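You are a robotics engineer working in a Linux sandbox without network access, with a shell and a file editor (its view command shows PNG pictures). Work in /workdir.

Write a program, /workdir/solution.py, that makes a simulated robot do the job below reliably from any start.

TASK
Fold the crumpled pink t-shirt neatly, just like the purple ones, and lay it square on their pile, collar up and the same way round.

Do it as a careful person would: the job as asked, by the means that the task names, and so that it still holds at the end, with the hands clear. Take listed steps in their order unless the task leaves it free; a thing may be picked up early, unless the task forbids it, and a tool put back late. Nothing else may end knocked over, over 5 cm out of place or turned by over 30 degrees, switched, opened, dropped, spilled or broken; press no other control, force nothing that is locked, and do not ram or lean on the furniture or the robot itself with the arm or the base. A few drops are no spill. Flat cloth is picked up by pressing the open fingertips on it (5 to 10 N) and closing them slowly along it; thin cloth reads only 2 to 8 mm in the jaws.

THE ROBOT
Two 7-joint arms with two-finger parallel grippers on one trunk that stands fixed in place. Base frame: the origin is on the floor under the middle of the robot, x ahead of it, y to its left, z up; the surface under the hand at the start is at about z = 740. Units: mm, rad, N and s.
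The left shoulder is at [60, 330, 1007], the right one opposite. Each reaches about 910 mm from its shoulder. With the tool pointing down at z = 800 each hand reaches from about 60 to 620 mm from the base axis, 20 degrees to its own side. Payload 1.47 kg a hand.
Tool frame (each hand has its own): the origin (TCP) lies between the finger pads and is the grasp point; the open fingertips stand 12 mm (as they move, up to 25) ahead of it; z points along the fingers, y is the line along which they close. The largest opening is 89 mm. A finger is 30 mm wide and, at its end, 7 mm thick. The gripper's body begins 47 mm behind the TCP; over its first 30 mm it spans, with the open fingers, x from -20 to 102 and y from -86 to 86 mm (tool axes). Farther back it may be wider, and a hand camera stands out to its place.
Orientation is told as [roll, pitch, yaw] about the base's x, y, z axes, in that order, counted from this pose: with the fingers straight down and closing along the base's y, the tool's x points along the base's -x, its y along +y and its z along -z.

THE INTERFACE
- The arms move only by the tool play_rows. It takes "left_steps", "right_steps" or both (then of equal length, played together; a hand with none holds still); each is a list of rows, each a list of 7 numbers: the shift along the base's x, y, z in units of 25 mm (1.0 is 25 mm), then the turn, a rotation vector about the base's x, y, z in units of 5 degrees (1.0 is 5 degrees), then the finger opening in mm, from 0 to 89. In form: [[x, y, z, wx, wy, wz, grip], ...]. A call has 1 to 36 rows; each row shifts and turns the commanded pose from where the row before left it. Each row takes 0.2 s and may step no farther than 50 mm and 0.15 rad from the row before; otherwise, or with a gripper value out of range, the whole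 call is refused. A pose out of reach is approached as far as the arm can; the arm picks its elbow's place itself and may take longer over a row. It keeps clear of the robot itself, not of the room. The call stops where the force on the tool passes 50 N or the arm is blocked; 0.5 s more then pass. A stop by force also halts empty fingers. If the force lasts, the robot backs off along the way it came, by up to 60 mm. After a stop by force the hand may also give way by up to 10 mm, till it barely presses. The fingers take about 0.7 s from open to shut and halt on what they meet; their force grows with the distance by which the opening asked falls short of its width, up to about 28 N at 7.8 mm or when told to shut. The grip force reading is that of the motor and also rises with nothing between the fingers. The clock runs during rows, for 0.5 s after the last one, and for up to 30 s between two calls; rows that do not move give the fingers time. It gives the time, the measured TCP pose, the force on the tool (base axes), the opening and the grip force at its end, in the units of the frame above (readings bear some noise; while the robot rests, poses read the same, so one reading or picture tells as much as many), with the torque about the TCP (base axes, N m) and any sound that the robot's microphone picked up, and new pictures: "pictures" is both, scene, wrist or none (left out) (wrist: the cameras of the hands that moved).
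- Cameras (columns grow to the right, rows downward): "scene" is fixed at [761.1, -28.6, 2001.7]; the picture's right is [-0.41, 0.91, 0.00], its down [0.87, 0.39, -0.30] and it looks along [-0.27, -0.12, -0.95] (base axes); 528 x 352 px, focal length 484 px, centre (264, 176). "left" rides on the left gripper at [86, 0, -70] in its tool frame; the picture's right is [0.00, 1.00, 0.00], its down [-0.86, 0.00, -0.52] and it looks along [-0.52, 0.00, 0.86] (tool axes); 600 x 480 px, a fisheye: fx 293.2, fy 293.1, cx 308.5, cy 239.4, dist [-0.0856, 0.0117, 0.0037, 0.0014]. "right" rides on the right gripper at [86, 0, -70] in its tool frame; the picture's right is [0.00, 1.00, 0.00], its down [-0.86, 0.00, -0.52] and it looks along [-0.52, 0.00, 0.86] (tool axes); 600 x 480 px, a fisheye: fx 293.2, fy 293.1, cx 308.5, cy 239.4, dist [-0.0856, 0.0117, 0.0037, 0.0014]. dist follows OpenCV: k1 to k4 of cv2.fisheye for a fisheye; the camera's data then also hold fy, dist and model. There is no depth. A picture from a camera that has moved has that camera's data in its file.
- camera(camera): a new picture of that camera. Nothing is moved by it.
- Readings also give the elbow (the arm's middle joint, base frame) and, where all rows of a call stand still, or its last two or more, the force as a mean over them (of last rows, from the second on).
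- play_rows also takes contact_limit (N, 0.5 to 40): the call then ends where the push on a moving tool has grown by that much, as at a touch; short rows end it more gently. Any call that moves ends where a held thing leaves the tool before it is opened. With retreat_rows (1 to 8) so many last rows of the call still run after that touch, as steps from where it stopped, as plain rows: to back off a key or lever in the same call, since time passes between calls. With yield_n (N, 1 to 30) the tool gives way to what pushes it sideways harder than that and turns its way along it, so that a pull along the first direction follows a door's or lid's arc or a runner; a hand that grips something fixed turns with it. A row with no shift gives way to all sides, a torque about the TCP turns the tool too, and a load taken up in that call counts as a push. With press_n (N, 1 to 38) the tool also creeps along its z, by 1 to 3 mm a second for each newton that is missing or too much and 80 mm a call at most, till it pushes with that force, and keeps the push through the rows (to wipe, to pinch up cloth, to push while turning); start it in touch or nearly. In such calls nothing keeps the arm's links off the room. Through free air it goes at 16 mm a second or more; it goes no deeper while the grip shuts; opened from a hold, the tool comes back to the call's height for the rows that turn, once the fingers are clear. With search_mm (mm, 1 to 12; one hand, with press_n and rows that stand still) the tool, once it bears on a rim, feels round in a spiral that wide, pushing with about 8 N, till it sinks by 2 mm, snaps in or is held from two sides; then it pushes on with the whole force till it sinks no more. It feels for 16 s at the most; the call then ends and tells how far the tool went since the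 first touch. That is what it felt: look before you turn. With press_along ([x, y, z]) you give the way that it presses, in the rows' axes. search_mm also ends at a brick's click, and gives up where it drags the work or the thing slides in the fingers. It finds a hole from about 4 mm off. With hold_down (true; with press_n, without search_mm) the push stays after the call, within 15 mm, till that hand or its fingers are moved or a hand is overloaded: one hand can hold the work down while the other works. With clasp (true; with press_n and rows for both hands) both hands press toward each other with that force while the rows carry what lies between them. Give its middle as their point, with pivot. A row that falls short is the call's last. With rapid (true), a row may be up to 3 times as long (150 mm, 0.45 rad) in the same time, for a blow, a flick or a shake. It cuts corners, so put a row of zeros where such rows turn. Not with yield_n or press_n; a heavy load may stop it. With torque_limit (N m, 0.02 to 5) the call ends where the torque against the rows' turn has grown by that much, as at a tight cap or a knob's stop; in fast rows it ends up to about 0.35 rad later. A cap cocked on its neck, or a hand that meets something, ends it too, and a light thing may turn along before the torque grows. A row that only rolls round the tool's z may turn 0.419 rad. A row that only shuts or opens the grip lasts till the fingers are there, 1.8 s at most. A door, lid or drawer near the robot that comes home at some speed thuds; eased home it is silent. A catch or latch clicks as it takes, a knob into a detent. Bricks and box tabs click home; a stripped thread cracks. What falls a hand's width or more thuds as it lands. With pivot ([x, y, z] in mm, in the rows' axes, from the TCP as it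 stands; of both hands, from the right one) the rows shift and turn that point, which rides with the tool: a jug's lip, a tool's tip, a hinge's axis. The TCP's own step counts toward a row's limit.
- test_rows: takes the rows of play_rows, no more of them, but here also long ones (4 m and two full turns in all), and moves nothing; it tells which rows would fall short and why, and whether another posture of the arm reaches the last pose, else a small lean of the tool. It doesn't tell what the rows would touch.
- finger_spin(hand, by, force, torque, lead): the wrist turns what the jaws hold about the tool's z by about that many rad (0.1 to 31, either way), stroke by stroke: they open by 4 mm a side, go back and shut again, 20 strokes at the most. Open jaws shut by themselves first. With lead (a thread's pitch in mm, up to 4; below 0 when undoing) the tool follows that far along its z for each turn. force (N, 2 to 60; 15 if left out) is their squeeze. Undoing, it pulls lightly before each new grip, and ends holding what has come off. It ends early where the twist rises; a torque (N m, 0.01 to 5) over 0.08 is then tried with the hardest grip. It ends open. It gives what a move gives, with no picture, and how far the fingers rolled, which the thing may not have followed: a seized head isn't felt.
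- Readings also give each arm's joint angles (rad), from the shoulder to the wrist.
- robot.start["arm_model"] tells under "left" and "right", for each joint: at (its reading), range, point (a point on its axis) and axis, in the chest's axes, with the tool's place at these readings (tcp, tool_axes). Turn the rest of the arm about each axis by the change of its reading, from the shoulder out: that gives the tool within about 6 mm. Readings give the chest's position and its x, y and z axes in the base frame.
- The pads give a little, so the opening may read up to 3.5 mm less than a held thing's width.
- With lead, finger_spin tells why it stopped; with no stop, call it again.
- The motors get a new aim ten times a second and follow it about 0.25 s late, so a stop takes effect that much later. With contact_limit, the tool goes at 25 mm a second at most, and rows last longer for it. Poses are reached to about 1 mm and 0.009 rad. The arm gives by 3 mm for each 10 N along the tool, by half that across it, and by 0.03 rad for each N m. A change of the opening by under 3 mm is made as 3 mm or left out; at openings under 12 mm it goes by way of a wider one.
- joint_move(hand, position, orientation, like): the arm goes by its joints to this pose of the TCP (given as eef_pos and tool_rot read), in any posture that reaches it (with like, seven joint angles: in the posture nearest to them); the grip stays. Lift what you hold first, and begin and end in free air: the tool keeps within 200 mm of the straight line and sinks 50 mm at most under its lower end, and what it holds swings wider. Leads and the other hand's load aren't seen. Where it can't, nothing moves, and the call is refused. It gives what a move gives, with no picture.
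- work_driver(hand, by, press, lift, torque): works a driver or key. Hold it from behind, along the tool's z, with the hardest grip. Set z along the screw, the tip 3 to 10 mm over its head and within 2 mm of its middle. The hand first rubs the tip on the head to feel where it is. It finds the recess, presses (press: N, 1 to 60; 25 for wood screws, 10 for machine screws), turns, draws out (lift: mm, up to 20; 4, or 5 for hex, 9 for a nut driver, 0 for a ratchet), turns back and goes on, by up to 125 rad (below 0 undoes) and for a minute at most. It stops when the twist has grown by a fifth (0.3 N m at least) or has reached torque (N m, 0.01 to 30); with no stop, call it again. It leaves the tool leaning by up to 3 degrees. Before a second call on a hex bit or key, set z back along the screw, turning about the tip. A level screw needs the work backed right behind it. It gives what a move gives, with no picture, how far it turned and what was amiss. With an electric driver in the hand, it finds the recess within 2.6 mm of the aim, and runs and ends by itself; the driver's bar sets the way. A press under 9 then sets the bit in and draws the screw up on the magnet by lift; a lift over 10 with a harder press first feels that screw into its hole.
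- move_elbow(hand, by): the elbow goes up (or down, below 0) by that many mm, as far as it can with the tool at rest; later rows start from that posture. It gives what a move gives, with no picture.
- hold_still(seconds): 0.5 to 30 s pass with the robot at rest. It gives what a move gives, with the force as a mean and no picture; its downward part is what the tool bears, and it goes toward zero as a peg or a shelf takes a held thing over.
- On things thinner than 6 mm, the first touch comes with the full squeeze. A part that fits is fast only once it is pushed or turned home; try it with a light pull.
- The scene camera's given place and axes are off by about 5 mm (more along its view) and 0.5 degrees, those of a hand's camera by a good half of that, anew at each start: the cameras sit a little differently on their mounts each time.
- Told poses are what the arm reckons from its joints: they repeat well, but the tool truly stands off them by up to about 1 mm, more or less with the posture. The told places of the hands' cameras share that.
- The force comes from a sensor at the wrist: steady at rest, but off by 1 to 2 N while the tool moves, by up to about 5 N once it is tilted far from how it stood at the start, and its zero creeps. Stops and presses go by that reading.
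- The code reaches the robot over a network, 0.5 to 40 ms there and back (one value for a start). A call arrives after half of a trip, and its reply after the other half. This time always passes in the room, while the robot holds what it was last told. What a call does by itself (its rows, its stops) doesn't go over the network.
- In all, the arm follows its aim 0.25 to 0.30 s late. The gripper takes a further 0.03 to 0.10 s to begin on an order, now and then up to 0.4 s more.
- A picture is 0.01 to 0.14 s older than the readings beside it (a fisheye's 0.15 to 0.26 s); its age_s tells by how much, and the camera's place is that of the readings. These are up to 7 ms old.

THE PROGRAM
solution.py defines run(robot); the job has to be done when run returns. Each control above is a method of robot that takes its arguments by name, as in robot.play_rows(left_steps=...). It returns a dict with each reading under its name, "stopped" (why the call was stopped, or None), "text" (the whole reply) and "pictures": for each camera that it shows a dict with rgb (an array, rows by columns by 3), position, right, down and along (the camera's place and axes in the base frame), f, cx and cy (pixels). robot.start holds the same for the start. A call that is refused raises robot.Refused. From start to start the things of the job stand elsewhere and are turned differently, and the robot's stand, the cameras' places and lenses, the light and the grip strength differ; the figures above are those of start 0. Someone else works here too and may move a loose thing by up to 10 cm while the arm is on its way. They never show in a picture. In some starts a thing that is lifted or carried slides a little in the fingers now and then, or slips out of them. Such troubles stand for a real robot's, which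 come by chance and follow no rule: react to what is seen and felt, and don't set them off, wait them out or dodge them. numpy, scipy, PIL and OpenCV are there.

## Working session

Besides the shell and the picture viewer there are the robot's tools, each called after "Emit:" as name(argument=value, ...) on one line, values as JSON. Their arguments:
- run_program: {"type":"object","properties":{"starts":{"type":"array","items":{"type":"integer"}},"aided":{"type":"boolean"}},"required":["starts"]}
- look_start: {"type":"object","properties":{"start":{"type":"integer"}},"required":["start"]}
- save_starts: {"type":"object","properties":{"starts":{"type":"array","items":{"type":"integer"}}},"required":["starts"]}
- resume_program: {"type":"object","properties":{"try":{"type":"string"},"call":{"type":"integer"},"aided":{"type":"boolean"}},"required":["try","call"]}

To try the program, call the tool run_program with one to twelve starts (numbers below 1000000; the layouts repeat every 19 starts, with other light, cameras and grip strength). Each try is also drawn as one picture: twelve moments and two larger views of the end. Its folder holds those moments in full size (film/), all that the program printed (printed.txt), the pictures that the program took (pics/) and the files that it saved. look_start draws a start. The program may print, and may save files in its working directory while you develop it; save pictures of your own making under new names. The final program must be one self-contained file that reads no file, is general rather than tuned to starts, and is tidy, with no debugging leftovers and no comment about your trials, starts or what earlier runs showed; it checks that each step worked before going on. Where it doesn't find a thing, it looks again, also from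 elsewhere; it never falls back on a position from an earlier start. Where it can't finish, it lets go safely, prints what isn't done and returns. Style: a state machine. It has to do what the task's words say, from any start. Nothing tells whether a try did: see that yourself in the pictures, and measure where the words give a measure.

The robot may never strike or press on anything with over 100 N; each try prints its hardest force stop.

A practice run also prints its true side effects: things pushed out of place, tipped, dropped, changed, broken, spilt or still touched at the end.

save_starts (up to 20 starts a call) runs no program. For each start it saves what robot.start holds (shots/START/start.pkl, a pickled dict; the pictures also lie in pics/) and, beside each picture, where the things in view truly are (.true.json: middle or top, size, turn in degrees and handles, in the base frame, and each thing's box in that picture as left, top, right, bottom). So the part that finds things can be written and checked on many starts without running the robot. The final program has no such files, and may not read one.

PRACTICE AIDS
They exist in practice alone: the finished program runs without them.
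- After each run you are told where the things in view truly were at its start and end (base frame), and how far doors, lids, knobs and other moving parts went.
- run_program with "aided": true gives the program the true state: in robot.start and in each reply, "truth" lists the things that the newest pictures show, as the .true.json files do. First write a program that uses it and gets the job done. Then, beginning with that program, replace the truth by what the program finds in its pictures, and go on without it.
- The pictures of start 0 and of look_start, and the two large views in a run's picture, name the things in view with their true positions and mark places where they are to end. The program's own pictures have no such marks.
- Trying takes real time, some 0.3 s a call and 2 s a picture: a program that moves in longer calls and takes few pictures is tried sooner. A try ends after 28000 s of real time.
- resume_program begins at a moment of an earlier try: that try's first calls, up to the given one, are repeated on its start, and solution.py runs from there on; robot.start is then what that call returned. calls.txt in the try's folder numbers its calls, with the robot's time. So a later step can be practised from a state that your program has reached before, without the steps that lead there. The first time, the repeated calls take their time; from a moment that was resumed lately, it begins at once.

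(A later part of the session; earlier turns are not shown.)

```bash
cd /workdir && wc -l src/*.py && cat src/e_job.py
```

```text
   60 src/a_head.py
  168 src/b_vision.py
  124 src/c_model.py
  247 src/d_arms.py
  564 src/e_job.py
 1163 total
# ---------------------------------------------------------------- the job

FOLDED = np.array([228.0, 188.0])  # the length and width of the shirts on the pile
PACKAGE_TOP = PILE_TOP + 16
SIDE_CREASES = {"hem": 82, "sleeve": 92, "rest": 82}  # from the middle line; the sides give a little later
HEM_ON_PILE = 175.0  # from the pile's near side
HEM_BITE = dict(inset=15, opening=42, thickness=2.2)  # it has to catch the folded sides too
CORNER_TURN = 32.0  # of the fingers' line from the strip's length, at its corners
PUSH_LEAN = 19.0
LEFT_HAND_PUSHES_TO = -262.0  # the y of the pile
MOST_STEPS, MOST_LAYS = 150, 4
FOLD_ARC = ((0.22, 0.3), (0.58, 0.55), (0.85, 0.33))  # shares of a fold's travel: along, up


@dataclass
class Hold:
    """A pair of places on the shirt's rim by which two hands can spread it."""
    point: np.ndarray    # the one at +v; the other is its mirror image
    outward: np.ndarray


BY_SLEEVES = Hold(np.array([367.0, 165.0]), unit([0.85, 0.53]))
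BY_SHOULDERS = Hold(np.array([394.0, 120.0]), unit([0.9, 0.43]))
BY_HEM = Hold(HEM, unit([-1, 1]))


class Job:
    """The state machine: each state does one step and returns the next state."""

    def __init__(self, robot):
        self.arms = Arms(robot)
        self.edge = 315.0       # of the table
        self.collar_x = 330.0   # where the collar lies while the shirt is folded
        self.centre_y = 0.0
        self.pile = None        # where it stands now
        self.home = None        # where it belongs, as long as it is away from there
        self.dock = None        # where the shirt is laid on it
        self.under_package = None  # the pile's middle, from that of the package on it
        self.lays = 0
        self.laid = self.neat = False
        self.view = self.shirt = self.shape = None
        self.face_up = False
        self.spreads = []       # the holds used since the shirt last hung by a corner
        self.released = []      # where the hands last left the shirt

    def run(self, state=None):
        state = state or self.get_ready
        for _ in range(MOST_STEPS):
            try:
                state = state()
            except (Trouble, self.arms.robot.Refused) as trouble:
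                print("Trouble:", trouble)
                state = self.let_go
            except Hopeless as reason:
                print("Trouble:", reason)
                break
            if state is None:
                return
        self.give_up()

    # ------------------------------------------------------------ looking

    def station(self, hand, aside=140, ahead=165):
        return np.array([self.collar_x + ahead, self.centre_y + SIDE[hand] * aside, 1220])

    def park(self, hand):
        self.arms.move({hand: [step(self.station(hand, 310, 150), 180, (0, 0))]})

    def untwist(self):
        for hand in HANDS:
            if self.arms.twisted(hand):
                self.arms.move({other: [step(self.station(other, 250) - 100 * UP, 180, (0, 0))]
                                for other in HANDS})
                self.arms.straighten(hand, self.station(hand, 250) - 100 * UP)

    def search(self, colour, z):
        """Look for a thing over the work place with both hands, then from elsewhere."""
        for ahead, shift, lean in ((165, 0, 12), (260, 0, 35), (200, 220, 20), (220, -100, 20)):
            self.view = self.arms.view(
                {hand: self.station(hand, ahead=ahead) + (0, shift, 0) for hand in HANDS}, lean)
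            patch = self.view.patch(colour, z)
            if patch is not None:
                return patch
        raise Hopeless(f"no {colour} t-shirt is in sight")

    def look_at(self, hand, point, colour, z):
        """The silhouette of a thing, seen by one hand from above where it should be."""
        back, lean = (np.interp(point[0], (650, 850), ends) for ends in ((65, 110), (14, 30)))
        height = np.interp(point[0], (650, 850), (1190, 1100))
        self.view = self.arms.view({hand: (np.clip(point[0] - back, 420, 760), point[1], height)}, lean)
        patch = self.view.patch(colour, z)
        return self.search(colour, z) if patch is None else patch

    def look_at_pile(self):
        self.pile = self.look_at("right", self.pile.centre, "purple", PILE_TOP - 6).box()

    def get_ready(self):
        """Find the table's edge and the pile, and choose where to work."""
        arms = self.arms
        arms.move({"left": [step((480, 200, 1150), 180, (0, 0))]})
        arms.straighten("right", np.array([520.0, -150.0, 1100.0]))
        self.edge = arms.view({hand: self.station(hand, ahead=110) for hand in HANDS}).table_edge()
        view = arms.view({hand: self.station(hand, ahead=260) for hand in HANDS}, 35)
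        self.pile = (view.patch("purple", PILE_TOP - 10) or self.search("purple", PILE_TOP - 10)).box()
        self.shirt = view.patch("pink", TABLE + 15) or self.search("pink", TABLE + 15)
        self.collar_x = max(self.edge + 30, 300)
        self.centre_y = np.clip(self.pile.centre[1] + 235, 0, 90)
        return self.hang_up

    def pile_near(self):
        return self.pile.place(-self.pile.length / 2)[0]

    # ------------------------------------------------------------ unfolding

    def survey(self):
        """Look at the shirt and choose how to get it flatter."""
        self.untwist()
        self.shirt = self.search("pink", TABLE + 5)
        self.shape = shape = fit_shape(self.shirt, bool(self.spreads))
        self.face_up = self.view.shows_print(self.shirt, TABLE + 5)
        if not shape.flat and shape.misfit > 8:
            self.shape = None
            return self.hang_up
        in_place = shape.collar_near(6) and np.hypot(shape.x - self.collar_x - 220, shape.y - self.centre_y) < 40
        leeway = max(len(self.spreads) - 3, 0)
        smooth = (shape.flat and shape.body_misfit < 12 + 1.5 * leeway
                  and shape.hem_misfit < 26 + 2 * leeway and shape.sleeve_misfit < 28 + 6 * leeway)
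        if in_place and smooth and not self.face_up:
            return self.fold_right_side
        return self.spread if self.choose_hold() else self.hang_up

    def left_hand_side(self):
        """The side (sign of v) that the left hand must hold to lay the shirt face down."""
        return 1 if self.face_up == (self.shape.beyond(FLOWER) < 0) else -1

    def choose_hold(self):
        """A hold that lies open and does not cross the hands, with the left hand's side, or None.

        The two ends take turns, since each frees what the other has pleated or tucked in.
        Where no flower shows, it may be hidden, so the hands may also take the other sides.
        """
        shape = self.shape

        def shows(own, tolerance):
            return all(abs(self.shirt.distance(shape.place(own * (1, v)))[0]) < tolerance for v in (1, -1))

        def uncovered(own):
            return all(shape.alone(own * (1, v)) or abs(shape.beyond(own * (1, v))) < 25 for v in (1, -1))

        collar_near = shape.collar_near(90) and (shape.flat or shows(NECK, 20) and uncovered(NECK))
        holds = [hold for hold, free in (
            (BY_SLEEVES, collar_near and shape.flat and shows(BY_SLEEVES.point, 12)),
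            (BY_SHOULDERS, collar_near and shows(BY_SHOULDERS.point, 20)),
            (BY_HEM, shows(HEM, 70 if shape.flat else 28) and uncovered(HEM))) if free]
        if self.spreads and self.spreads[-1] is not BY_HEM:
            holds.reverse()
        wanted = self.left_hand_side()
        for side in (wanted,) if self.face_up else (wanted, -wanted):
            for hold in holds:
                span = shape.place(hold.point * (1, side)) - shape.place(hold.point * (1, -side))
                if np.linalg.norm(span) > 190 and abs(wrap(bearing(span) - 90)) < 75:
                    return hold, side
        return None

    def hang_up(self):
        """Hang the shirt up by a corner and lay it down lengthwise, still holding on."""
        arms = self.arms
        self.spreads = []
        arms.move({"left": [step((430, 500, 1150), 180, (0, 0))]})
        x, y = self.shirt.centre
        self.shirt = shirt = self.look_at("right", (x, np.clip(y, -310, 150)), "pink", TABLE + 15)
        wanted = [] if self.shape is None else [
            self.shape.place(corner * (1, -self.left_hand_side())) for corner in (SLEEVE, HEM)]

        def unfitness(point):
            """Best is a sharp corner on the open side, or one that belongs in the right hand."""
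            far = np.linalg.norm(point - SHOULDER_AT["right"]) > 800
            tried = any(np.linalg.norm(point - place) < 90 for place in self.released)
            right = any(np.linalg.norm(point - place) < 30 for place in wanted)
            return len(shirt.around(point)) - 0.8 * point[1] + 2000 * far + 200 * tried - 800 * right

        self.pinch_tip("right", shirt, min(shirt.outline[::2], key=unfitness))
        top = np.array([self.edge + 200, 240, 1245])
        end = np.array([self.edge + 200, -290, TABLE + 35])
        yaw = wrist_yaw("right", 90, [(top, 0), (end, 0)])
        lift = at(arms.place("right"), 1050)
        arms.carry({"right": [step(lift, lean=reach_lean("right", lift)),
                              step(top, yaw, reach_lean("right", top))]}, rest=3)
        way = [top + (end - top) * (1, aside, down) for aside, down in ((0.3, 0.36), (0.6, 0.7), (0.9, 1), (1, 1))]
        arms.carry({"right": [step(place, lean=reach_lean("right", place)) for place in way]})
        return self.stretch

    def pinch_tip(self, hand, shirt, tip, level=TABLE + 4):
        outward = shirt.outward(tip)
        yaw = wrist_yaw(hand, bearing(outward), [(tip, 0)])
        self.arms.pinch({hand: Pinch(tip, outward, yaw, level_lean(hand, tip, yaw),
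                                     inset=9, band=20, level=level)})

    def stretch(self):
        """Take the corner that hung lowest too, and lay the shirt down taut between the two."""
        arms = self.arms
        shirt = arms.view({"left": (self.edge + 170, 150, 1150)}).patch("pink", TABLE + 10)
        if shirt is None:
            raise Trouble("the shirt does not lie where it was laid")
        self.pinch_tip("left", shirt, shirt.farthest(arms.place("right")[:2]))
        turns = {hand: 180 - arms.pose(hand)[3] for hand in HANDS}
        self.hang_and_lay(np.array([min(700, self.pile_near() - 70), 40]), -1, 305, turns, clearance=60)
        return self.survey

    def spread(self):
        """Lift the shirt by both shoulders or by the hem, and lay it out collar near."""
        shape, (hold, side) = self.shape, self.choose_hold()
        if hold is BY_HEM:
            end_x, trail, drop, twist = self.collar_x + 440, -1, NECK[0], 0
        else:
            end_x, trail, drop, twist = self.collar_x + 437 - hold.point[0], 1, hold.point[0], 35
        end = np.array([end_x, self.centre_y])
        span = shape.place(hold.point * (1, side)) - shape.place(hold.point * (1, -side))
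        pinches, turns = {}, {}
        for hand in HANDS:
            mirror = np.array([1, side * SIDE[hand]])
            own, along_rim = hold.point * mirror, turned(hold.outward, 90) * mirror
            point = self.shirt.nearest(shape.place(own))
            outward = self.shirt.outward(point)
            laid = 180 + bearing(turned(hold.outward, 90) * (1, -SIDE[hand]))
            at_crease = abs(shape.beyond(own)) < 25
            turns[hand] = wrap(90 - bearing(span) if at_crease else laid - shape.way(own, along_rim))
            goal = end + (0, SIDE[hand] * hold.point[1])
            uses = [(point, 0), (goal, turns[hand]),
                    (goal + (350 * trail, 0), turns[hand] - SIDE[hand] * twist)]
            yaw = wrist_yaw(hand, bearing(outward), uses)
            pinches[hand] = Pinch(point, outward, yaw, level_lean(hand, point, yaw),
                                  inset=10 if hold is BY_HEM else 7)
        self.spreads.append(hold)
        self.arms.pinch(pinches)
        self.hang_and_lay(end, trail, drop, turns, twist)
        return self.survey

    def hang_and_lay(self, end, trail, drop, turns, twist=0, clearance=30):
        """Lift the shirt by both hands, pull it taut and lay it down flat.

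        The hands end astride `end`, each turned by its entry in `turns`; the `drop` of cloth
        that hung from them then lies beyond them (`trail` 1) or on their near side (-1). On
        the way down they are twisted outward, so that the sleeves land on top of the body.
        """
        arms = self.arms
        start = arms.middle()
        swing = wrap(90 - bearing(arms.span()))
        yaws = {hand: arms.pose(hand)[3] for hand in HANDS}

        def paths(stations, slack=0):
            """Waypoints from (middle, height, share of the turns, share of the twist)."""
            half = np.linalg.norm(arms.span()) / 2 - slack
            ways = {hand: [] for hand in HANDS}
            for middle, z, turning, twisting in stations:
                for hand, side in SIDE.items():
                    place = at(middle + side * half * heading(90 - swing * (1 - turning)), z)
                    yaw = yaws[hand] + turning * turns[hand] - side * twist * twisting
                    ways[hand].append(step(place, yaw, reach_lean(hand, place)))
            return ways

        top, high, low = end + ((drop + 15) * trail, 0), TABLE + drop + clearance, TABLE + 32
        top[0] = max(top[0], 340)  # nearer hands would swing the elbows out
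        rest = np.array([np.clip(top[0], 450, 560), end[1]])
        rise = [(start + (rest - start) * share, TABLE + 70 + (high - TABLE - 70) * share, share, share)
                for share in (0, 0.25, 0.5, 0.75, 1)]
        arms.carry(paths(rise, slack=5), rest=2)
        arms.tighten()
        arms.carry(paths([(top, high, 1, 1)]), pace=40, rest=2)
        descent = ((0.11, 0.11, 1), (0.36, 0.38, 1), (0.63, 0.68, 1), (0.9, 0.96, 0), (1, 1, 0))
        arms.carry(paths([(top + (end - top) * far, high + (low - high) * down, 1, twisting)
                          for far, down, twisting in descent]), pace=40)
        self.released = [arms.place(hand)[:2] for hand in HANDS]
        arms.release(HANDS)

    # ------------------------------------------------------------ folding

    def fold_over(self, hand, goal, above):
        """Carry what a hand holds over an arc to a place, and let go a little above the table."""
        arms = self.arms
        start = arms.place(hand)
        travel = goal - start[:2]
        size = np.linalg.norm(travel)
        arc = [start + at(travel * along, size * up) for along, up in FOLD_ARC] + [start + at(travel, above)]
        arms.carry({hand: [step(place, lean=1.2 * reach_lean(hand, place + 60 * UP)) for place in arc]}, pace=35)
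        arms.release([hand], opening=22)

    def outermost(self, part, side):
        """The point of the shirt's rim by which a part of one side is folded in."""
        u, v = (self.shape.own(self.shirt.outline) * (1, side)).T
        if abs(u.max() - NECK[0]) > 30 or abs(u.min()) > 30:
            raise Trouble("the shirt has shifted")
        appeal = {"hem": v - 3 * abs(u - 25), "sleeve": np.where(u > 190, v + 0.35 * u, 0), "rest": v}
        return self.shirt.outline[np.argmax(appeal[part])]

    def fold_side(self, hand):
        """Fold one side in: the hem's corner, the sleeve, and then whatever still sticks out."""
        shape, side = self.shape, -SIDE[hand]
        outward, middle = heading(shape.angle + 90 * side), shape.place(MIDDLE)
        sleeve = self.outermost("sleeve", side)  # the hem will drag it out of its place
        for part in ("hem", "sleeve", "rest", "rest", "none"):
            if (self.outermost("rest", side) - middle) @ outward < FOLDED[1] / 2 + 10:
                return
            if part == "none":
                raise Trouble("a side does not stay folded")
            point = self.outermost(part, side)
            inset, band, above = (10, 20, 20) if part == "sleeve" else (7, 6, 12)
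            lean = level_lean(hand, point, shape.angle) + (np.interp(point[0], (420, 520), (0, 6)), 0)
            self.arms.pinch({hand: Pinch(point, outward, 180 + wrap(shape.angle - 180), lean, inset, 26, band)})
            origin = sleeve - inset * outward if part == "sleeve" else self.arms.place(hand)[:2]
            beyond = max((origin - middle) @ outward - SIDE_CREASES[part], 15)
            self.fold_over(hand, origin - 2 * beyond * outward + (part == "hem") * 10 * heading(shape.angle), above)
            self.shirt = self.look_at(hand, middle, "pink", TABLE + 10)

    def fold_right_side(self):
        self.park("left")
        self.fold_side("right")
        return self.fold_left_side

    def fold_left_side(self):
        self.park("right")
        self.fold_side("left")
        return self.turn_hem_back

    def pinch_corners(self, box, end, slant, **bite):
        """Take the strip's two corners at its far (`end` 1) or near (-1) end.

        The corners are the points that lie farthest out at `slant` to the strip's length.
        The hands lean apart, with their cameras on the outside.
        """
        outline, pinches, above = self.shirt.outline, {}, {}
        for hand, side in SIDE.items():
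            corner = outline[np.argmax(outline @ turned(heading(slant) * (end, side), box.angle))]
            point = corner - 7 * side * heading(box.angle + 90)
            yaw = 180 + box.angle + side * (90 + end * CORNER_TURN)
            lean = heading(yaw) * np.clip(np.linalg.norm(level_lean(hand, point, yaw)), 16, 35)
            pinches[hand] = Pinch(point, turned(heading(CORNER_TURN) * (end, side), box.angle), yaw, lean,
                                  force=8, level=TABLE + 6, band=5, **bite)
            above[hand] = [step((np.clip(point[0], 450, 630), box.centre[1] + 180 * side, 1020), yaw, (0, 0))]
        self.arms.move(above)
        self.arms.pinch(pinches)

    def flip_corners(self, box, stations):
        """Carry the corners along a box and let go; stations are (along, height, outward turn)."""
        arms = self.arms
        half = np.linalg.norm(arms.span()) / 2 + 2
        paths = {hand: [] for hand in HANDS}
        for along, z, turn in stations:
            for hand, side in SIDE.items():
                place = at(box.place(along, side * half), z)
                paths[hand].append(step(place, 180 + box.angle + side * (90 + turn), lean_apart(hand, place)))
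        arms.carry(paths, pace=32)
        arms.release(HANDS, opening=28)

    def turn_hem_back(self):
        """Fold the hem back beyond the collar, which frees its place for the pile."""
        strip = self.shirt.box()
        if strip.length < 400 or strip.width > FOLDED[1] + 22:
            raise Trouble("the sides are not folded neatly")
        self.pinch_corners(strip, 1, 40, **HEM_BITE)
        start = strip.own(self.arms.middle())[0]
        end = max(-strip.length / 2 - 12, self.edge + 32 - strip.centre[0])
        self.flip_corners(strip, [(start + (end - start) * along, TABLE + height, turn) for along, height, turn in (
            (0.05, 85, 28), (0.22, 175, 15), (0.52, 230, 0), (0.84, 160, -15), (1, 45, -22))])
        self.shirt = self.search("pink", TABLE + 15)
        box = self.shirt.box()
        if not (200 < box.length < 290 and box.width < FOLDED[1] + 40):
            raise Trouble("the hem does not lie over the collar")
        along, across = strip.own(self.shirt.outline).T
        at_fold = across[along > along.max() - 70]
        self.dock = replace(self.pile, angle=strip.angle, centre=strip.place(
            along.max() + 22 + self.pile.length / 2, (at_fold.min() + at_fold.max()) / 2))
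        return self.draw_pile

    # ------------------------------------------------------------ stacking

    def slide(self, goal):
        """Press on the pile's top with open fingers and slide it to a place."""
        arms, pile, z = self.arms, self.pile, PILE_TOP + 30
        spot = min(0, 885 - max(pile.centre[0], goal.centre[0]))
        start = pile.place(spot)
        way = goal.place(spot) - start
        way = 1.02 * way + 3 * unit(way)  # the pile lags a little behind the hand
        leans = [(np.interp(np.linalg.norm(place - SHOULDER_AT["right"]), (680, 830), (35, 55)), 0)
                 for place in (start, start + way)]
        arms.move({"right": [step(at(start - (40, 0), PILE_TOP + 140), 180 + pile.angle, leans[0], 80),
                             step(at(start, PILE_TOP + 65)), step(at(start, z), rows=3)]})
        arms.move({"right": [step(rows=6), step(at(start + way / 30, z), rows=2),
                             step(at(start + way / 4, z), rows=min(6, np.linalg.norm(way) / 20)),
                             step(at(start + way, z), 180 + goal.angle, leans[1], rows=4)]},
                  pace=16, press_n=9, press_along=[0, 0, -1])
        arms.move({"right": [arms.shifted("right", 80 * UP, rows=3)]})
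        self.pile = goal

    def bring_pile(self, goal, tolerance, look):
        """Slide the pile until `look` finds it at a place; less will do with every slide."""
        for slides in range(6):
            self.untwist()
            self.park("left")
            look()
            along, across = abs(goal.own(self.pile.centre))
            if max(along / 2, across, 2.5 * abs(goal.angle - self.pile.angle)) < tolerance + 2 * slides:
                return
            self.home = self.home or self.pile
            self.slide(goal)
        raise Trouble("the pile does not come along")

    def draw_pile(self):
        """Bring the pile right behind the folded shirt, where both hands reach it."""
        self.bring_pile(self.dock, 4, self.look_at_pile)
        return self.lay_hem_on_pile

    def near_side(self):
        """The pile's box, shifted so that its origin is the middle of the pile's near side."""
        return replace(self.pile, centre=self.pile.place(-self.pile.length / 2))

    def lay_hem_on_pile(self):
        """Unfold the hem again, now onto the pile."""
        self.shirt = self.search("pink", TABLE + 10)
        side = self.near_side()
        self.pinch_corners(side, -1, 30, **HEM_BITE)
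        start = side.own(self.arms.middle())[0]
        self.flip_corners(side, [(along, PILE_TOP + height, turn) for along, height, turn in (
            (start + 25, 20, -28), (-130, 100, -15), (-20, 125, 0), (90, 90, 15), (HEM_ON_PILE - 12, 38, 22))])
        return self.fold_collar_over

    def fold_collar_over(self):
        """Take the shoulders and fold the collar half over onto the hem half."""
        side = self.near_side()
        self.shirt = self.search("pink", TABLE + 6)
        along, across = side.own((self.view.patch("pink", PILE_TOP + 8) or self.shirt).outline).T
        hem = np.median(along[(along > 100) & (abs(across) < 55)])
        self.pinch_corners(side, -1, 58, inset=10, opening=30)
        end = np.clip(377 - hem, 185, 220)
        self.flip_corners(side, [(along, PILE_TOP + height, turn) for along, height, turn in (
            (-170, 50, -25), (-118, 152, -10), (-10, 197, 0), (95, 162, 10), (end - 28, 88, 22), (end, 48, 22))])
        return self.check_stack

    def check_stack(self):
        """See that the package lies square on the pile, flower up."""
        self.park("left")
        self.shirt = self.look_at("right", self.pile.centre, "pink", PACKAGE_TOP)
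        own = self.pile.own(self.shirt.outline)
        overhangs = np.array([own.max(0), -own.min(0)]) - FOLDED / 2
        package = self.shirt.box()
        self.under_package = self.pile.centre - package.centre
        self.neat = (self.view.shows_print(self.shirt, PACKAGE_TOP)
                     and -22 < overhangs.min() and overhangs.max() < 16
                     and abs(overhangs.sum(0)).max() < 22
                     and self.shirt.area > 0.84 * package.length * package.width)
        self.lays += 1
        self.laid = self.neat or self.lays == MOST_LAYS
        return self.return_pile if self.laid else self.take_off

    def take_off(self):
        """Put the shirt aside and the pile back, to begin afresh."""
        arms = self.arms
        aside = np.array([self.edge + 150, self.home.centre[1]])
        for _ in range(3):
            self.untwist()
            shirt = self.search("pink", TABLE + 10)
            if shirt.outline[:, 0].max() < self.edge + 330 and shirt.centre[1] < self.centre_y - 150:
                self.bring_pile(self.home, 12, self.look_at_pile)
                self.home = None
                return self.survey
            self.park("left")
            tip = shirt.outline[np.argmin(shirt.outline[:, 0])]
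            on_pile = self.pile.distance(tip) < 40
            if on_pile:
                shirt = self.view.patch("pink", PACKAGE_TOP) or shirt
                tip = shirt.outline[np.argmin(shirt.outline[:, 0])]
            self.pinch_tip("right", shirt, tip, PACKAGE_TOP - 10 if on_pile else TABLE + 4)
            arms.carry({"right": [step(at(arms.place("right"), 1000)),
                                  step(at(aside + (60, 100), 1280), 180, (5, 0)), step(at(aside, 1250)),
                                  step(at(aside, TABLE + 100), lean=(0, 0))]})
            arms.release(["right"], opening=50)
        raise Trouble("the shirt does not come off the pile")

    def look_at_stack(self):
        """Follow the pile by the package that covers it."""
        package = self.look_at("right", self.pile.centre, "pink", PACKAGE_TOP).box()
        self.pile = replace(self.pile, centre=package.centre + self.under_package)

    def push(self, hand, facing, goal):
        """Push the pile to a place with two open fingers, which face along `facing`.

        They lean away from the package and run just above the table: higher up they would
        wedge themselves onto the lowest shirt.
        """
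        def behind(box, gap, z):
            depth = FOLDED[1] if facing else FOLDED[0]
            point = box.centre - (depth / 2 + 20 + gap) * heading(box.angle + facing)
            return at(point, z), 180 + box.angle - facing, PUSH_LEAN * heading(box.angle + facing)

        arms = self.arms
        place, yaw, lean = behind(self.pile, 28, TABLE + 30)
        clear = at(-40 * heading(self.pile.angle + facing), 110)
        arms.move({hand: [step(place + clear + 80 * UP, yaw, lean / 2, 70), step(place + clear, lean=lean),
                          step(place + clear / 4), step(place, rows=2)]})
        arms.move({hand: [step(rows=6)]}, press_n=4, press_along=[0, 0, -1])
        z = arms.place(hand)[2] + 3.5
        arms.move({hand: [step(*behind(self.pile, 28, z)), step(*behind(self.pile, -10, z)),
                          step(*behind(goal, 0, z))]}, pace=20, contact_limit=20)
        arms.move({hand: [arms.shifted(hand, clear * (0.5, 0.5, 0.2)), arms.shifted(hand, clear * 1.2)]})
        self.pile = goal

    def return_pile(self):
        """Push the pile, with the shirt on it, back to where it stood: sideways, then away."""
        for _ in range(5):
            x, y = self.pile.centre
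            aside = max(self.home.centre[1] + 5, LEFT_HAND_PUSHES_TO)
            if y - aside > 35 and x < 720:
                self.park("right")
                self.push("left", -90, replace(self.home, centre=np.array([x, aside])))
            elif self.home.centre[0] - x > 20:
                self.untwist()
                self.push("right", 0, self.home)
            else:
                break
            self.park("left")
            self.look_at_stack()
        if np.linalg.norm(self.home.centre - self.pile.centre) < 45:
            self.home = None
        return self.finish

    def finish(self):
        self.park("right")
        if not self.neat:
            print("Not done: the shirt lies on the pile, but not as neatly as the others.")

    def give_up(self):
        """Let go, leave the pile in its place if that can be done, and tell what is left."""
        try:
            self.open_hands()
            if self.home is not None:
                self.bring_pile(self.home, 16, self.look_at_stack if self.laid else self.look_at_pile)
                self.home = None
        except (Trouble, Hopeless, self.arms.robot.Refused) as trouble:
            print("Trouble:", trouble)
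        if not self.neat:
            print("Not done: the pink shirt does not lie neatly folded on the pile.")
        if self.home is not None:
            print("Not done: the pile is not back in its place.")

    def open_hands(self):
        arms = self.arms
        holding = [hand for hand in HANDS if arms.holds(hand)]
        if holding:
            arms.move({hand: [step(at(arms.place(hand), min(arms.place(hand)[2], 900)))] for hand in holding})
        arms.move({hand: [step(grip=50, rows=3), step(at(arms.place(hand), 1000))] for hand in HANDS})

    def let_go(self):
        """Put down what the hands hold, and go on from how things now lie."""
        self.open_hands()
        self.released = []
        if self.pile is None:
            return self.get_ready
        if self.laid:
            return self.return_pile
        return self.survey if self.home is None else self.take_off


def run(robot):
    Job(robot).run()
```

```bash
cd /workdir && cat src/a_head.py src/b_vision.py
```

```text
"""Fold the crumpled pink t-shirt and lay it on the pile of purple ones.

The shirt is hung up by one corner, stretched between that and the lowest one, and spread
by the shoulders and the hem in turn until it lies flat, face down. Its sides are folded in.
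The pile stands beyond the left arm's reach, so it is drawn near; the hem half is laid on it,
the collar half is folded over on top, and the pile is slid back to where it stood.
A package that is not neat is taken off again and folded afresh.

Lengths are in mm and angles in degrees, in the robot's base frame.
"""
import re
from dataclasses import dataclass, replace

import cv2
import numpy as np
from scipy.ndimage import map_coordinates
from scipy.optimize import least_squares
from scipy.spatial.transform import Rotation

HANDS = ("left", "right")
SIDE = {"left": 1, "right": -1}
TABLE = 740.0
PILE_TOP = TABLE + 62
UP = np.array([0.0, 0.0, 1.0])


class Trouble(Exception):
    """A step did not work out."""


class Hopeless(Exception):
    """The job cannot be finished."""


def unit(vector):
    vector = np.asarray(vector, float)
    return vector / (np.linalg.norm(vector) + 1e-12)


def heading(angle):
    return np.array([np.cos(np.radians(angle)), np.sin(np.radians(angle))])


def bearing(vector):
    return float(np.degrees(np.arctan2(vector[1], vector[0])))


def wrap(angle):
    return (angle + 180) % 360 - 180


def turned(points, angle):
    cos, sin = heading(angle)
    return np.asarray(points, float) @ np.array([[cos, sin], [-sin, cos]])


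def at(point, z):
    return np.array([point[0], point[1], z], float)


# ---------------------------------------------------------------- seeing

CELL = 2.0
FAR, LEFT = 1200.0, 700.0
GRID_Y, GRID_X = np.meshgrid(np.arange(LEFT, -LEFT, -CELL), np.arange(FAR, 100, -CELL))
FINGER_ROW = 288  # a hand camera sees its own fingers from this row down


def project(camera, points):
    """Pixels at which a hand camera (a fisheye) sees points of the base frame."""
    offset = points - np.asarray(camera["position"], float)
    x, y, z = (offset @ np.asarray(camera[axis]) for axis in ("right", "down", "along"))
    radius = np.hypot(x, y) + 1e-9
    angle = np.arctan2(radius, z)
    bent = angle * (1 + sum(k * angle ** (2 * i + 2) for i, k in enumerate(camera["dist"])))
    return (camera["cx"] + camera["f"] * bent * x / radius,
            camera["cy"] + camera["fy"] * bent * y / radius)


def tones(rgb):
    """A picture's redness, blueness and brightness."""
    image = cv2.GaussianBlur(rgb.astype(np.float32), (0, 0), 0.8) + 2
    return np.log(image[..., 0] / image[..., 1]), np.log(image[..., 2] / image[..., 1]), image.mean(2)


def table_tones(rgb):
    """The tones of the table top in a picture that shows much of it."""
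    red, blue, light = tones(rgb)
    table = ((light > np.percentile(light, 55)) & (rgb.max(2) < 250)
             & (abs(red) < 0.2) & (blue > -0.3) & (blue < 0.1))
    return [np.median(tone[table]) for tone in (red, blue, light)]


def colour_classes(rgb, table):
    """Label a picture's pixels by their colour relative to the table top's."""
    red, blue, light = tones(rgb)
    red, blue, light = red - table[0], blue - table[1], light / table[2]
    red_around, light_around = (cv2.medianBlur(np.clip(150 * tone, 0, 255).astype(np.uint8), 21) / 150
                                for tone in (red, light))
    seen = light > 0.1
    seen[FINGER_ROW:] = False
    return {"seen": seen,
            "pink": seen & (red > 0.19) & (blue > 0.03) & (blue < 0.9 * red),
            "purple": seen & (blue > 0.22) & (red > 0.03) & (blue > 1.3 * red),
            "pale": seen & (red < 0.7 * red_around) & (light > 1.05 * light_around),
            "table": seen & (abs(red) < 0.12) & (abs(blue) < 0.12) & (light > 0.4)}


def cells(points):
    """Grid rows and columns of points on the table."""
    points = np.asarray(points, float)
    return (FAR - points[..., 0]) / CELL, (LEFT - points[..., 1]) / CELL


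def signed_distance(mask):
    """Distance to a mask's border, below zero inside it."""
    inside = cv2.distanceTransform(mask.astype(np.uint8), cv2.DIST_L2, cv2.DIST_MASK_PRECISE)
    outside = cv2.distanceTransform((~mask).astype(np.uint8), cv2.DIST_L2, cv2.DIST_MASK_PRECISE)
    return CELL * np.where(mask, 0.5 - inside, outside - 0.5)


@dataclass
class Box:
    """A rectangle on the table; its length points away from the robot, its width to the left."""
    centre: np.ndarray
    angle: float
    length: float
    width: float

    def place(self, along, across=0):
        return self.centre + turned((along, across), self.angle)

    def own(self, points):
        return turned(points - self.centre, -self.angle)

    def distance(self, points):
        return (abs(self.own(points)) - (self.length / 2, self.width / 2)).max(-1)


class Patch:
    """The silhouette of one thing, seen from above."""

    def __init__(self, contour):
        self.mask = cv2.drawContours(np.zeros(GRID_X.shape, np.uint8), [contour], -1, 1, -1) > 0
        self.points = np.c_[GRID_X[self.mask], GRID_Y[self.mask]]
        self.outline = np.array([FAR, LEFT]) - CELL * contour[:, 0, ::-1]
        self.centre = self.points.mean(0)
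        self.area = len(self.points) * CELL ** 2
        self.field = signed_distance(self.mask)

    def distance(self, points):
        return map_coordinates(self.field, cells(np.atleast_2d(points)), order=1, mode="nearest")

    def rim(self, start, direction):
        """Where the way from an inner point along a direction leaves the silhouette."""
        way = start + np.arange(400.0)[:, None] * direction
        outside = self.distance(way) > 0
        if outside[0]:
            raise Trouble("the cloth is not where it should be")
        return way[np.argmax(outside)]

    def nearest(self, point):
        return self.outline[np.argmin(np.linalg.norm(self.outline - point, axis=1))]

    def farthest(self, point):
        return self.outline[np.argmax(np.linalg.norm(self.outline - point, axis=1))]

    def around(self, point):
        return self.points[np.linalg.norm(self.points - point, axis=1) < 40]

    def outward(self, point):
        """The way out of the silhouette at a point of its outline."""
        return unit(point - self.around(point).mean(0))

    def box(self):
        """The smallest rectangle around the silhouette."""
        angle = min(np.arange(-44, 44.1, 0.5), key=lambda a: np.ptp(turned(self.outline, -a), axis=0).prod())
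        own = turned(self.outline, -angle)
        return Box(turned((own.min(0) + own.max(0)) / 2, angle), angle, *(np.ptp(own, axis=0) + CELL))


class View:
    """The pictures of one look, mapped onto level planes."""

    def __init__(self, cameras, tables):
        self.cameras = [(camera, colour_classes(camera["rgb"], table))
                        for camera, table in zip(cameras, tables)]

    def share(self, colour, z):
        """For each grid cell, the share of the cameras that see this colour there."""
        plane = np.dstack([GRID_X, GRID_Y, np.full_like(GRID_X, z)])
        votes = voters = 0
        for camera, classes in self.cameras:
            u, v = (pixels.astype(np.float32) for pixels in project(camera, plane))
            votes += cv2.remap(classes[colour].astype(np.float32), u, v, cv2.INTER_LINEAR)
            voters += cv2.remap(classes["seen"].astype(np.float32), u, v, cv2.INTER_LINEAR)
        return cv2.GaussianBlur(votes / np.maximum(voters, 1), (0, 0), 1.2)

    def patch(self, colour, z):
        """The largest silhouette of a colour, or None."""
        mask = (self.share(colour, z) > 0.5).astype(np.uint8)
        contours = cv2.findContours(mask, cv2.RETR_EXTERNAL, cv2.CHAIN_APPROX_NONE)[0]
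        largest = max(contours, key=cv2.contourArea, default=None)
        if largest is None or cv2.contourArea(largest) * CELL ** 2 < 5000:
            return None
        return Patch(largest)

    def border(self, point, outward, band, z):
        """The outermost cloth within a narrow band through a point of the shirt's rim."""
        pink = self.share("pink", z) > 0.5
        offsets = np.c_[GRID_X[pink], GRID_Y[pink]] - point
        along, aside = offsets @ outward, offsets @ heading(bearing(outward) + 90)
        near = (abs(along) < 45) & (abs(aside) < band)
        if near.sum() < 10 or along[near].max() > 40:
            raise Trouble("the shirt's rim is not where it was")
        return point + offsets[near & (along > along[near].max() - 3)].mean(0) + 2 * outward

    def shows_print(self, patch, z):
        """Whether some of the flower's pale petals show within a silhouette."""
        return self.share("pale", z)[patch.field < -14].sum() * CELL ** 2 > 120

    def table_edge(self):
        """The x of the table's near edge."""
        band = (GRID_Y[0] > -50) & (GRID_Y[0] < 300)
        on_table = self.share("table", TABLE)[:, band].mean(1) > 0.5
        return float(GRID_X[on_table, 0].min(initial=FAR))
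```

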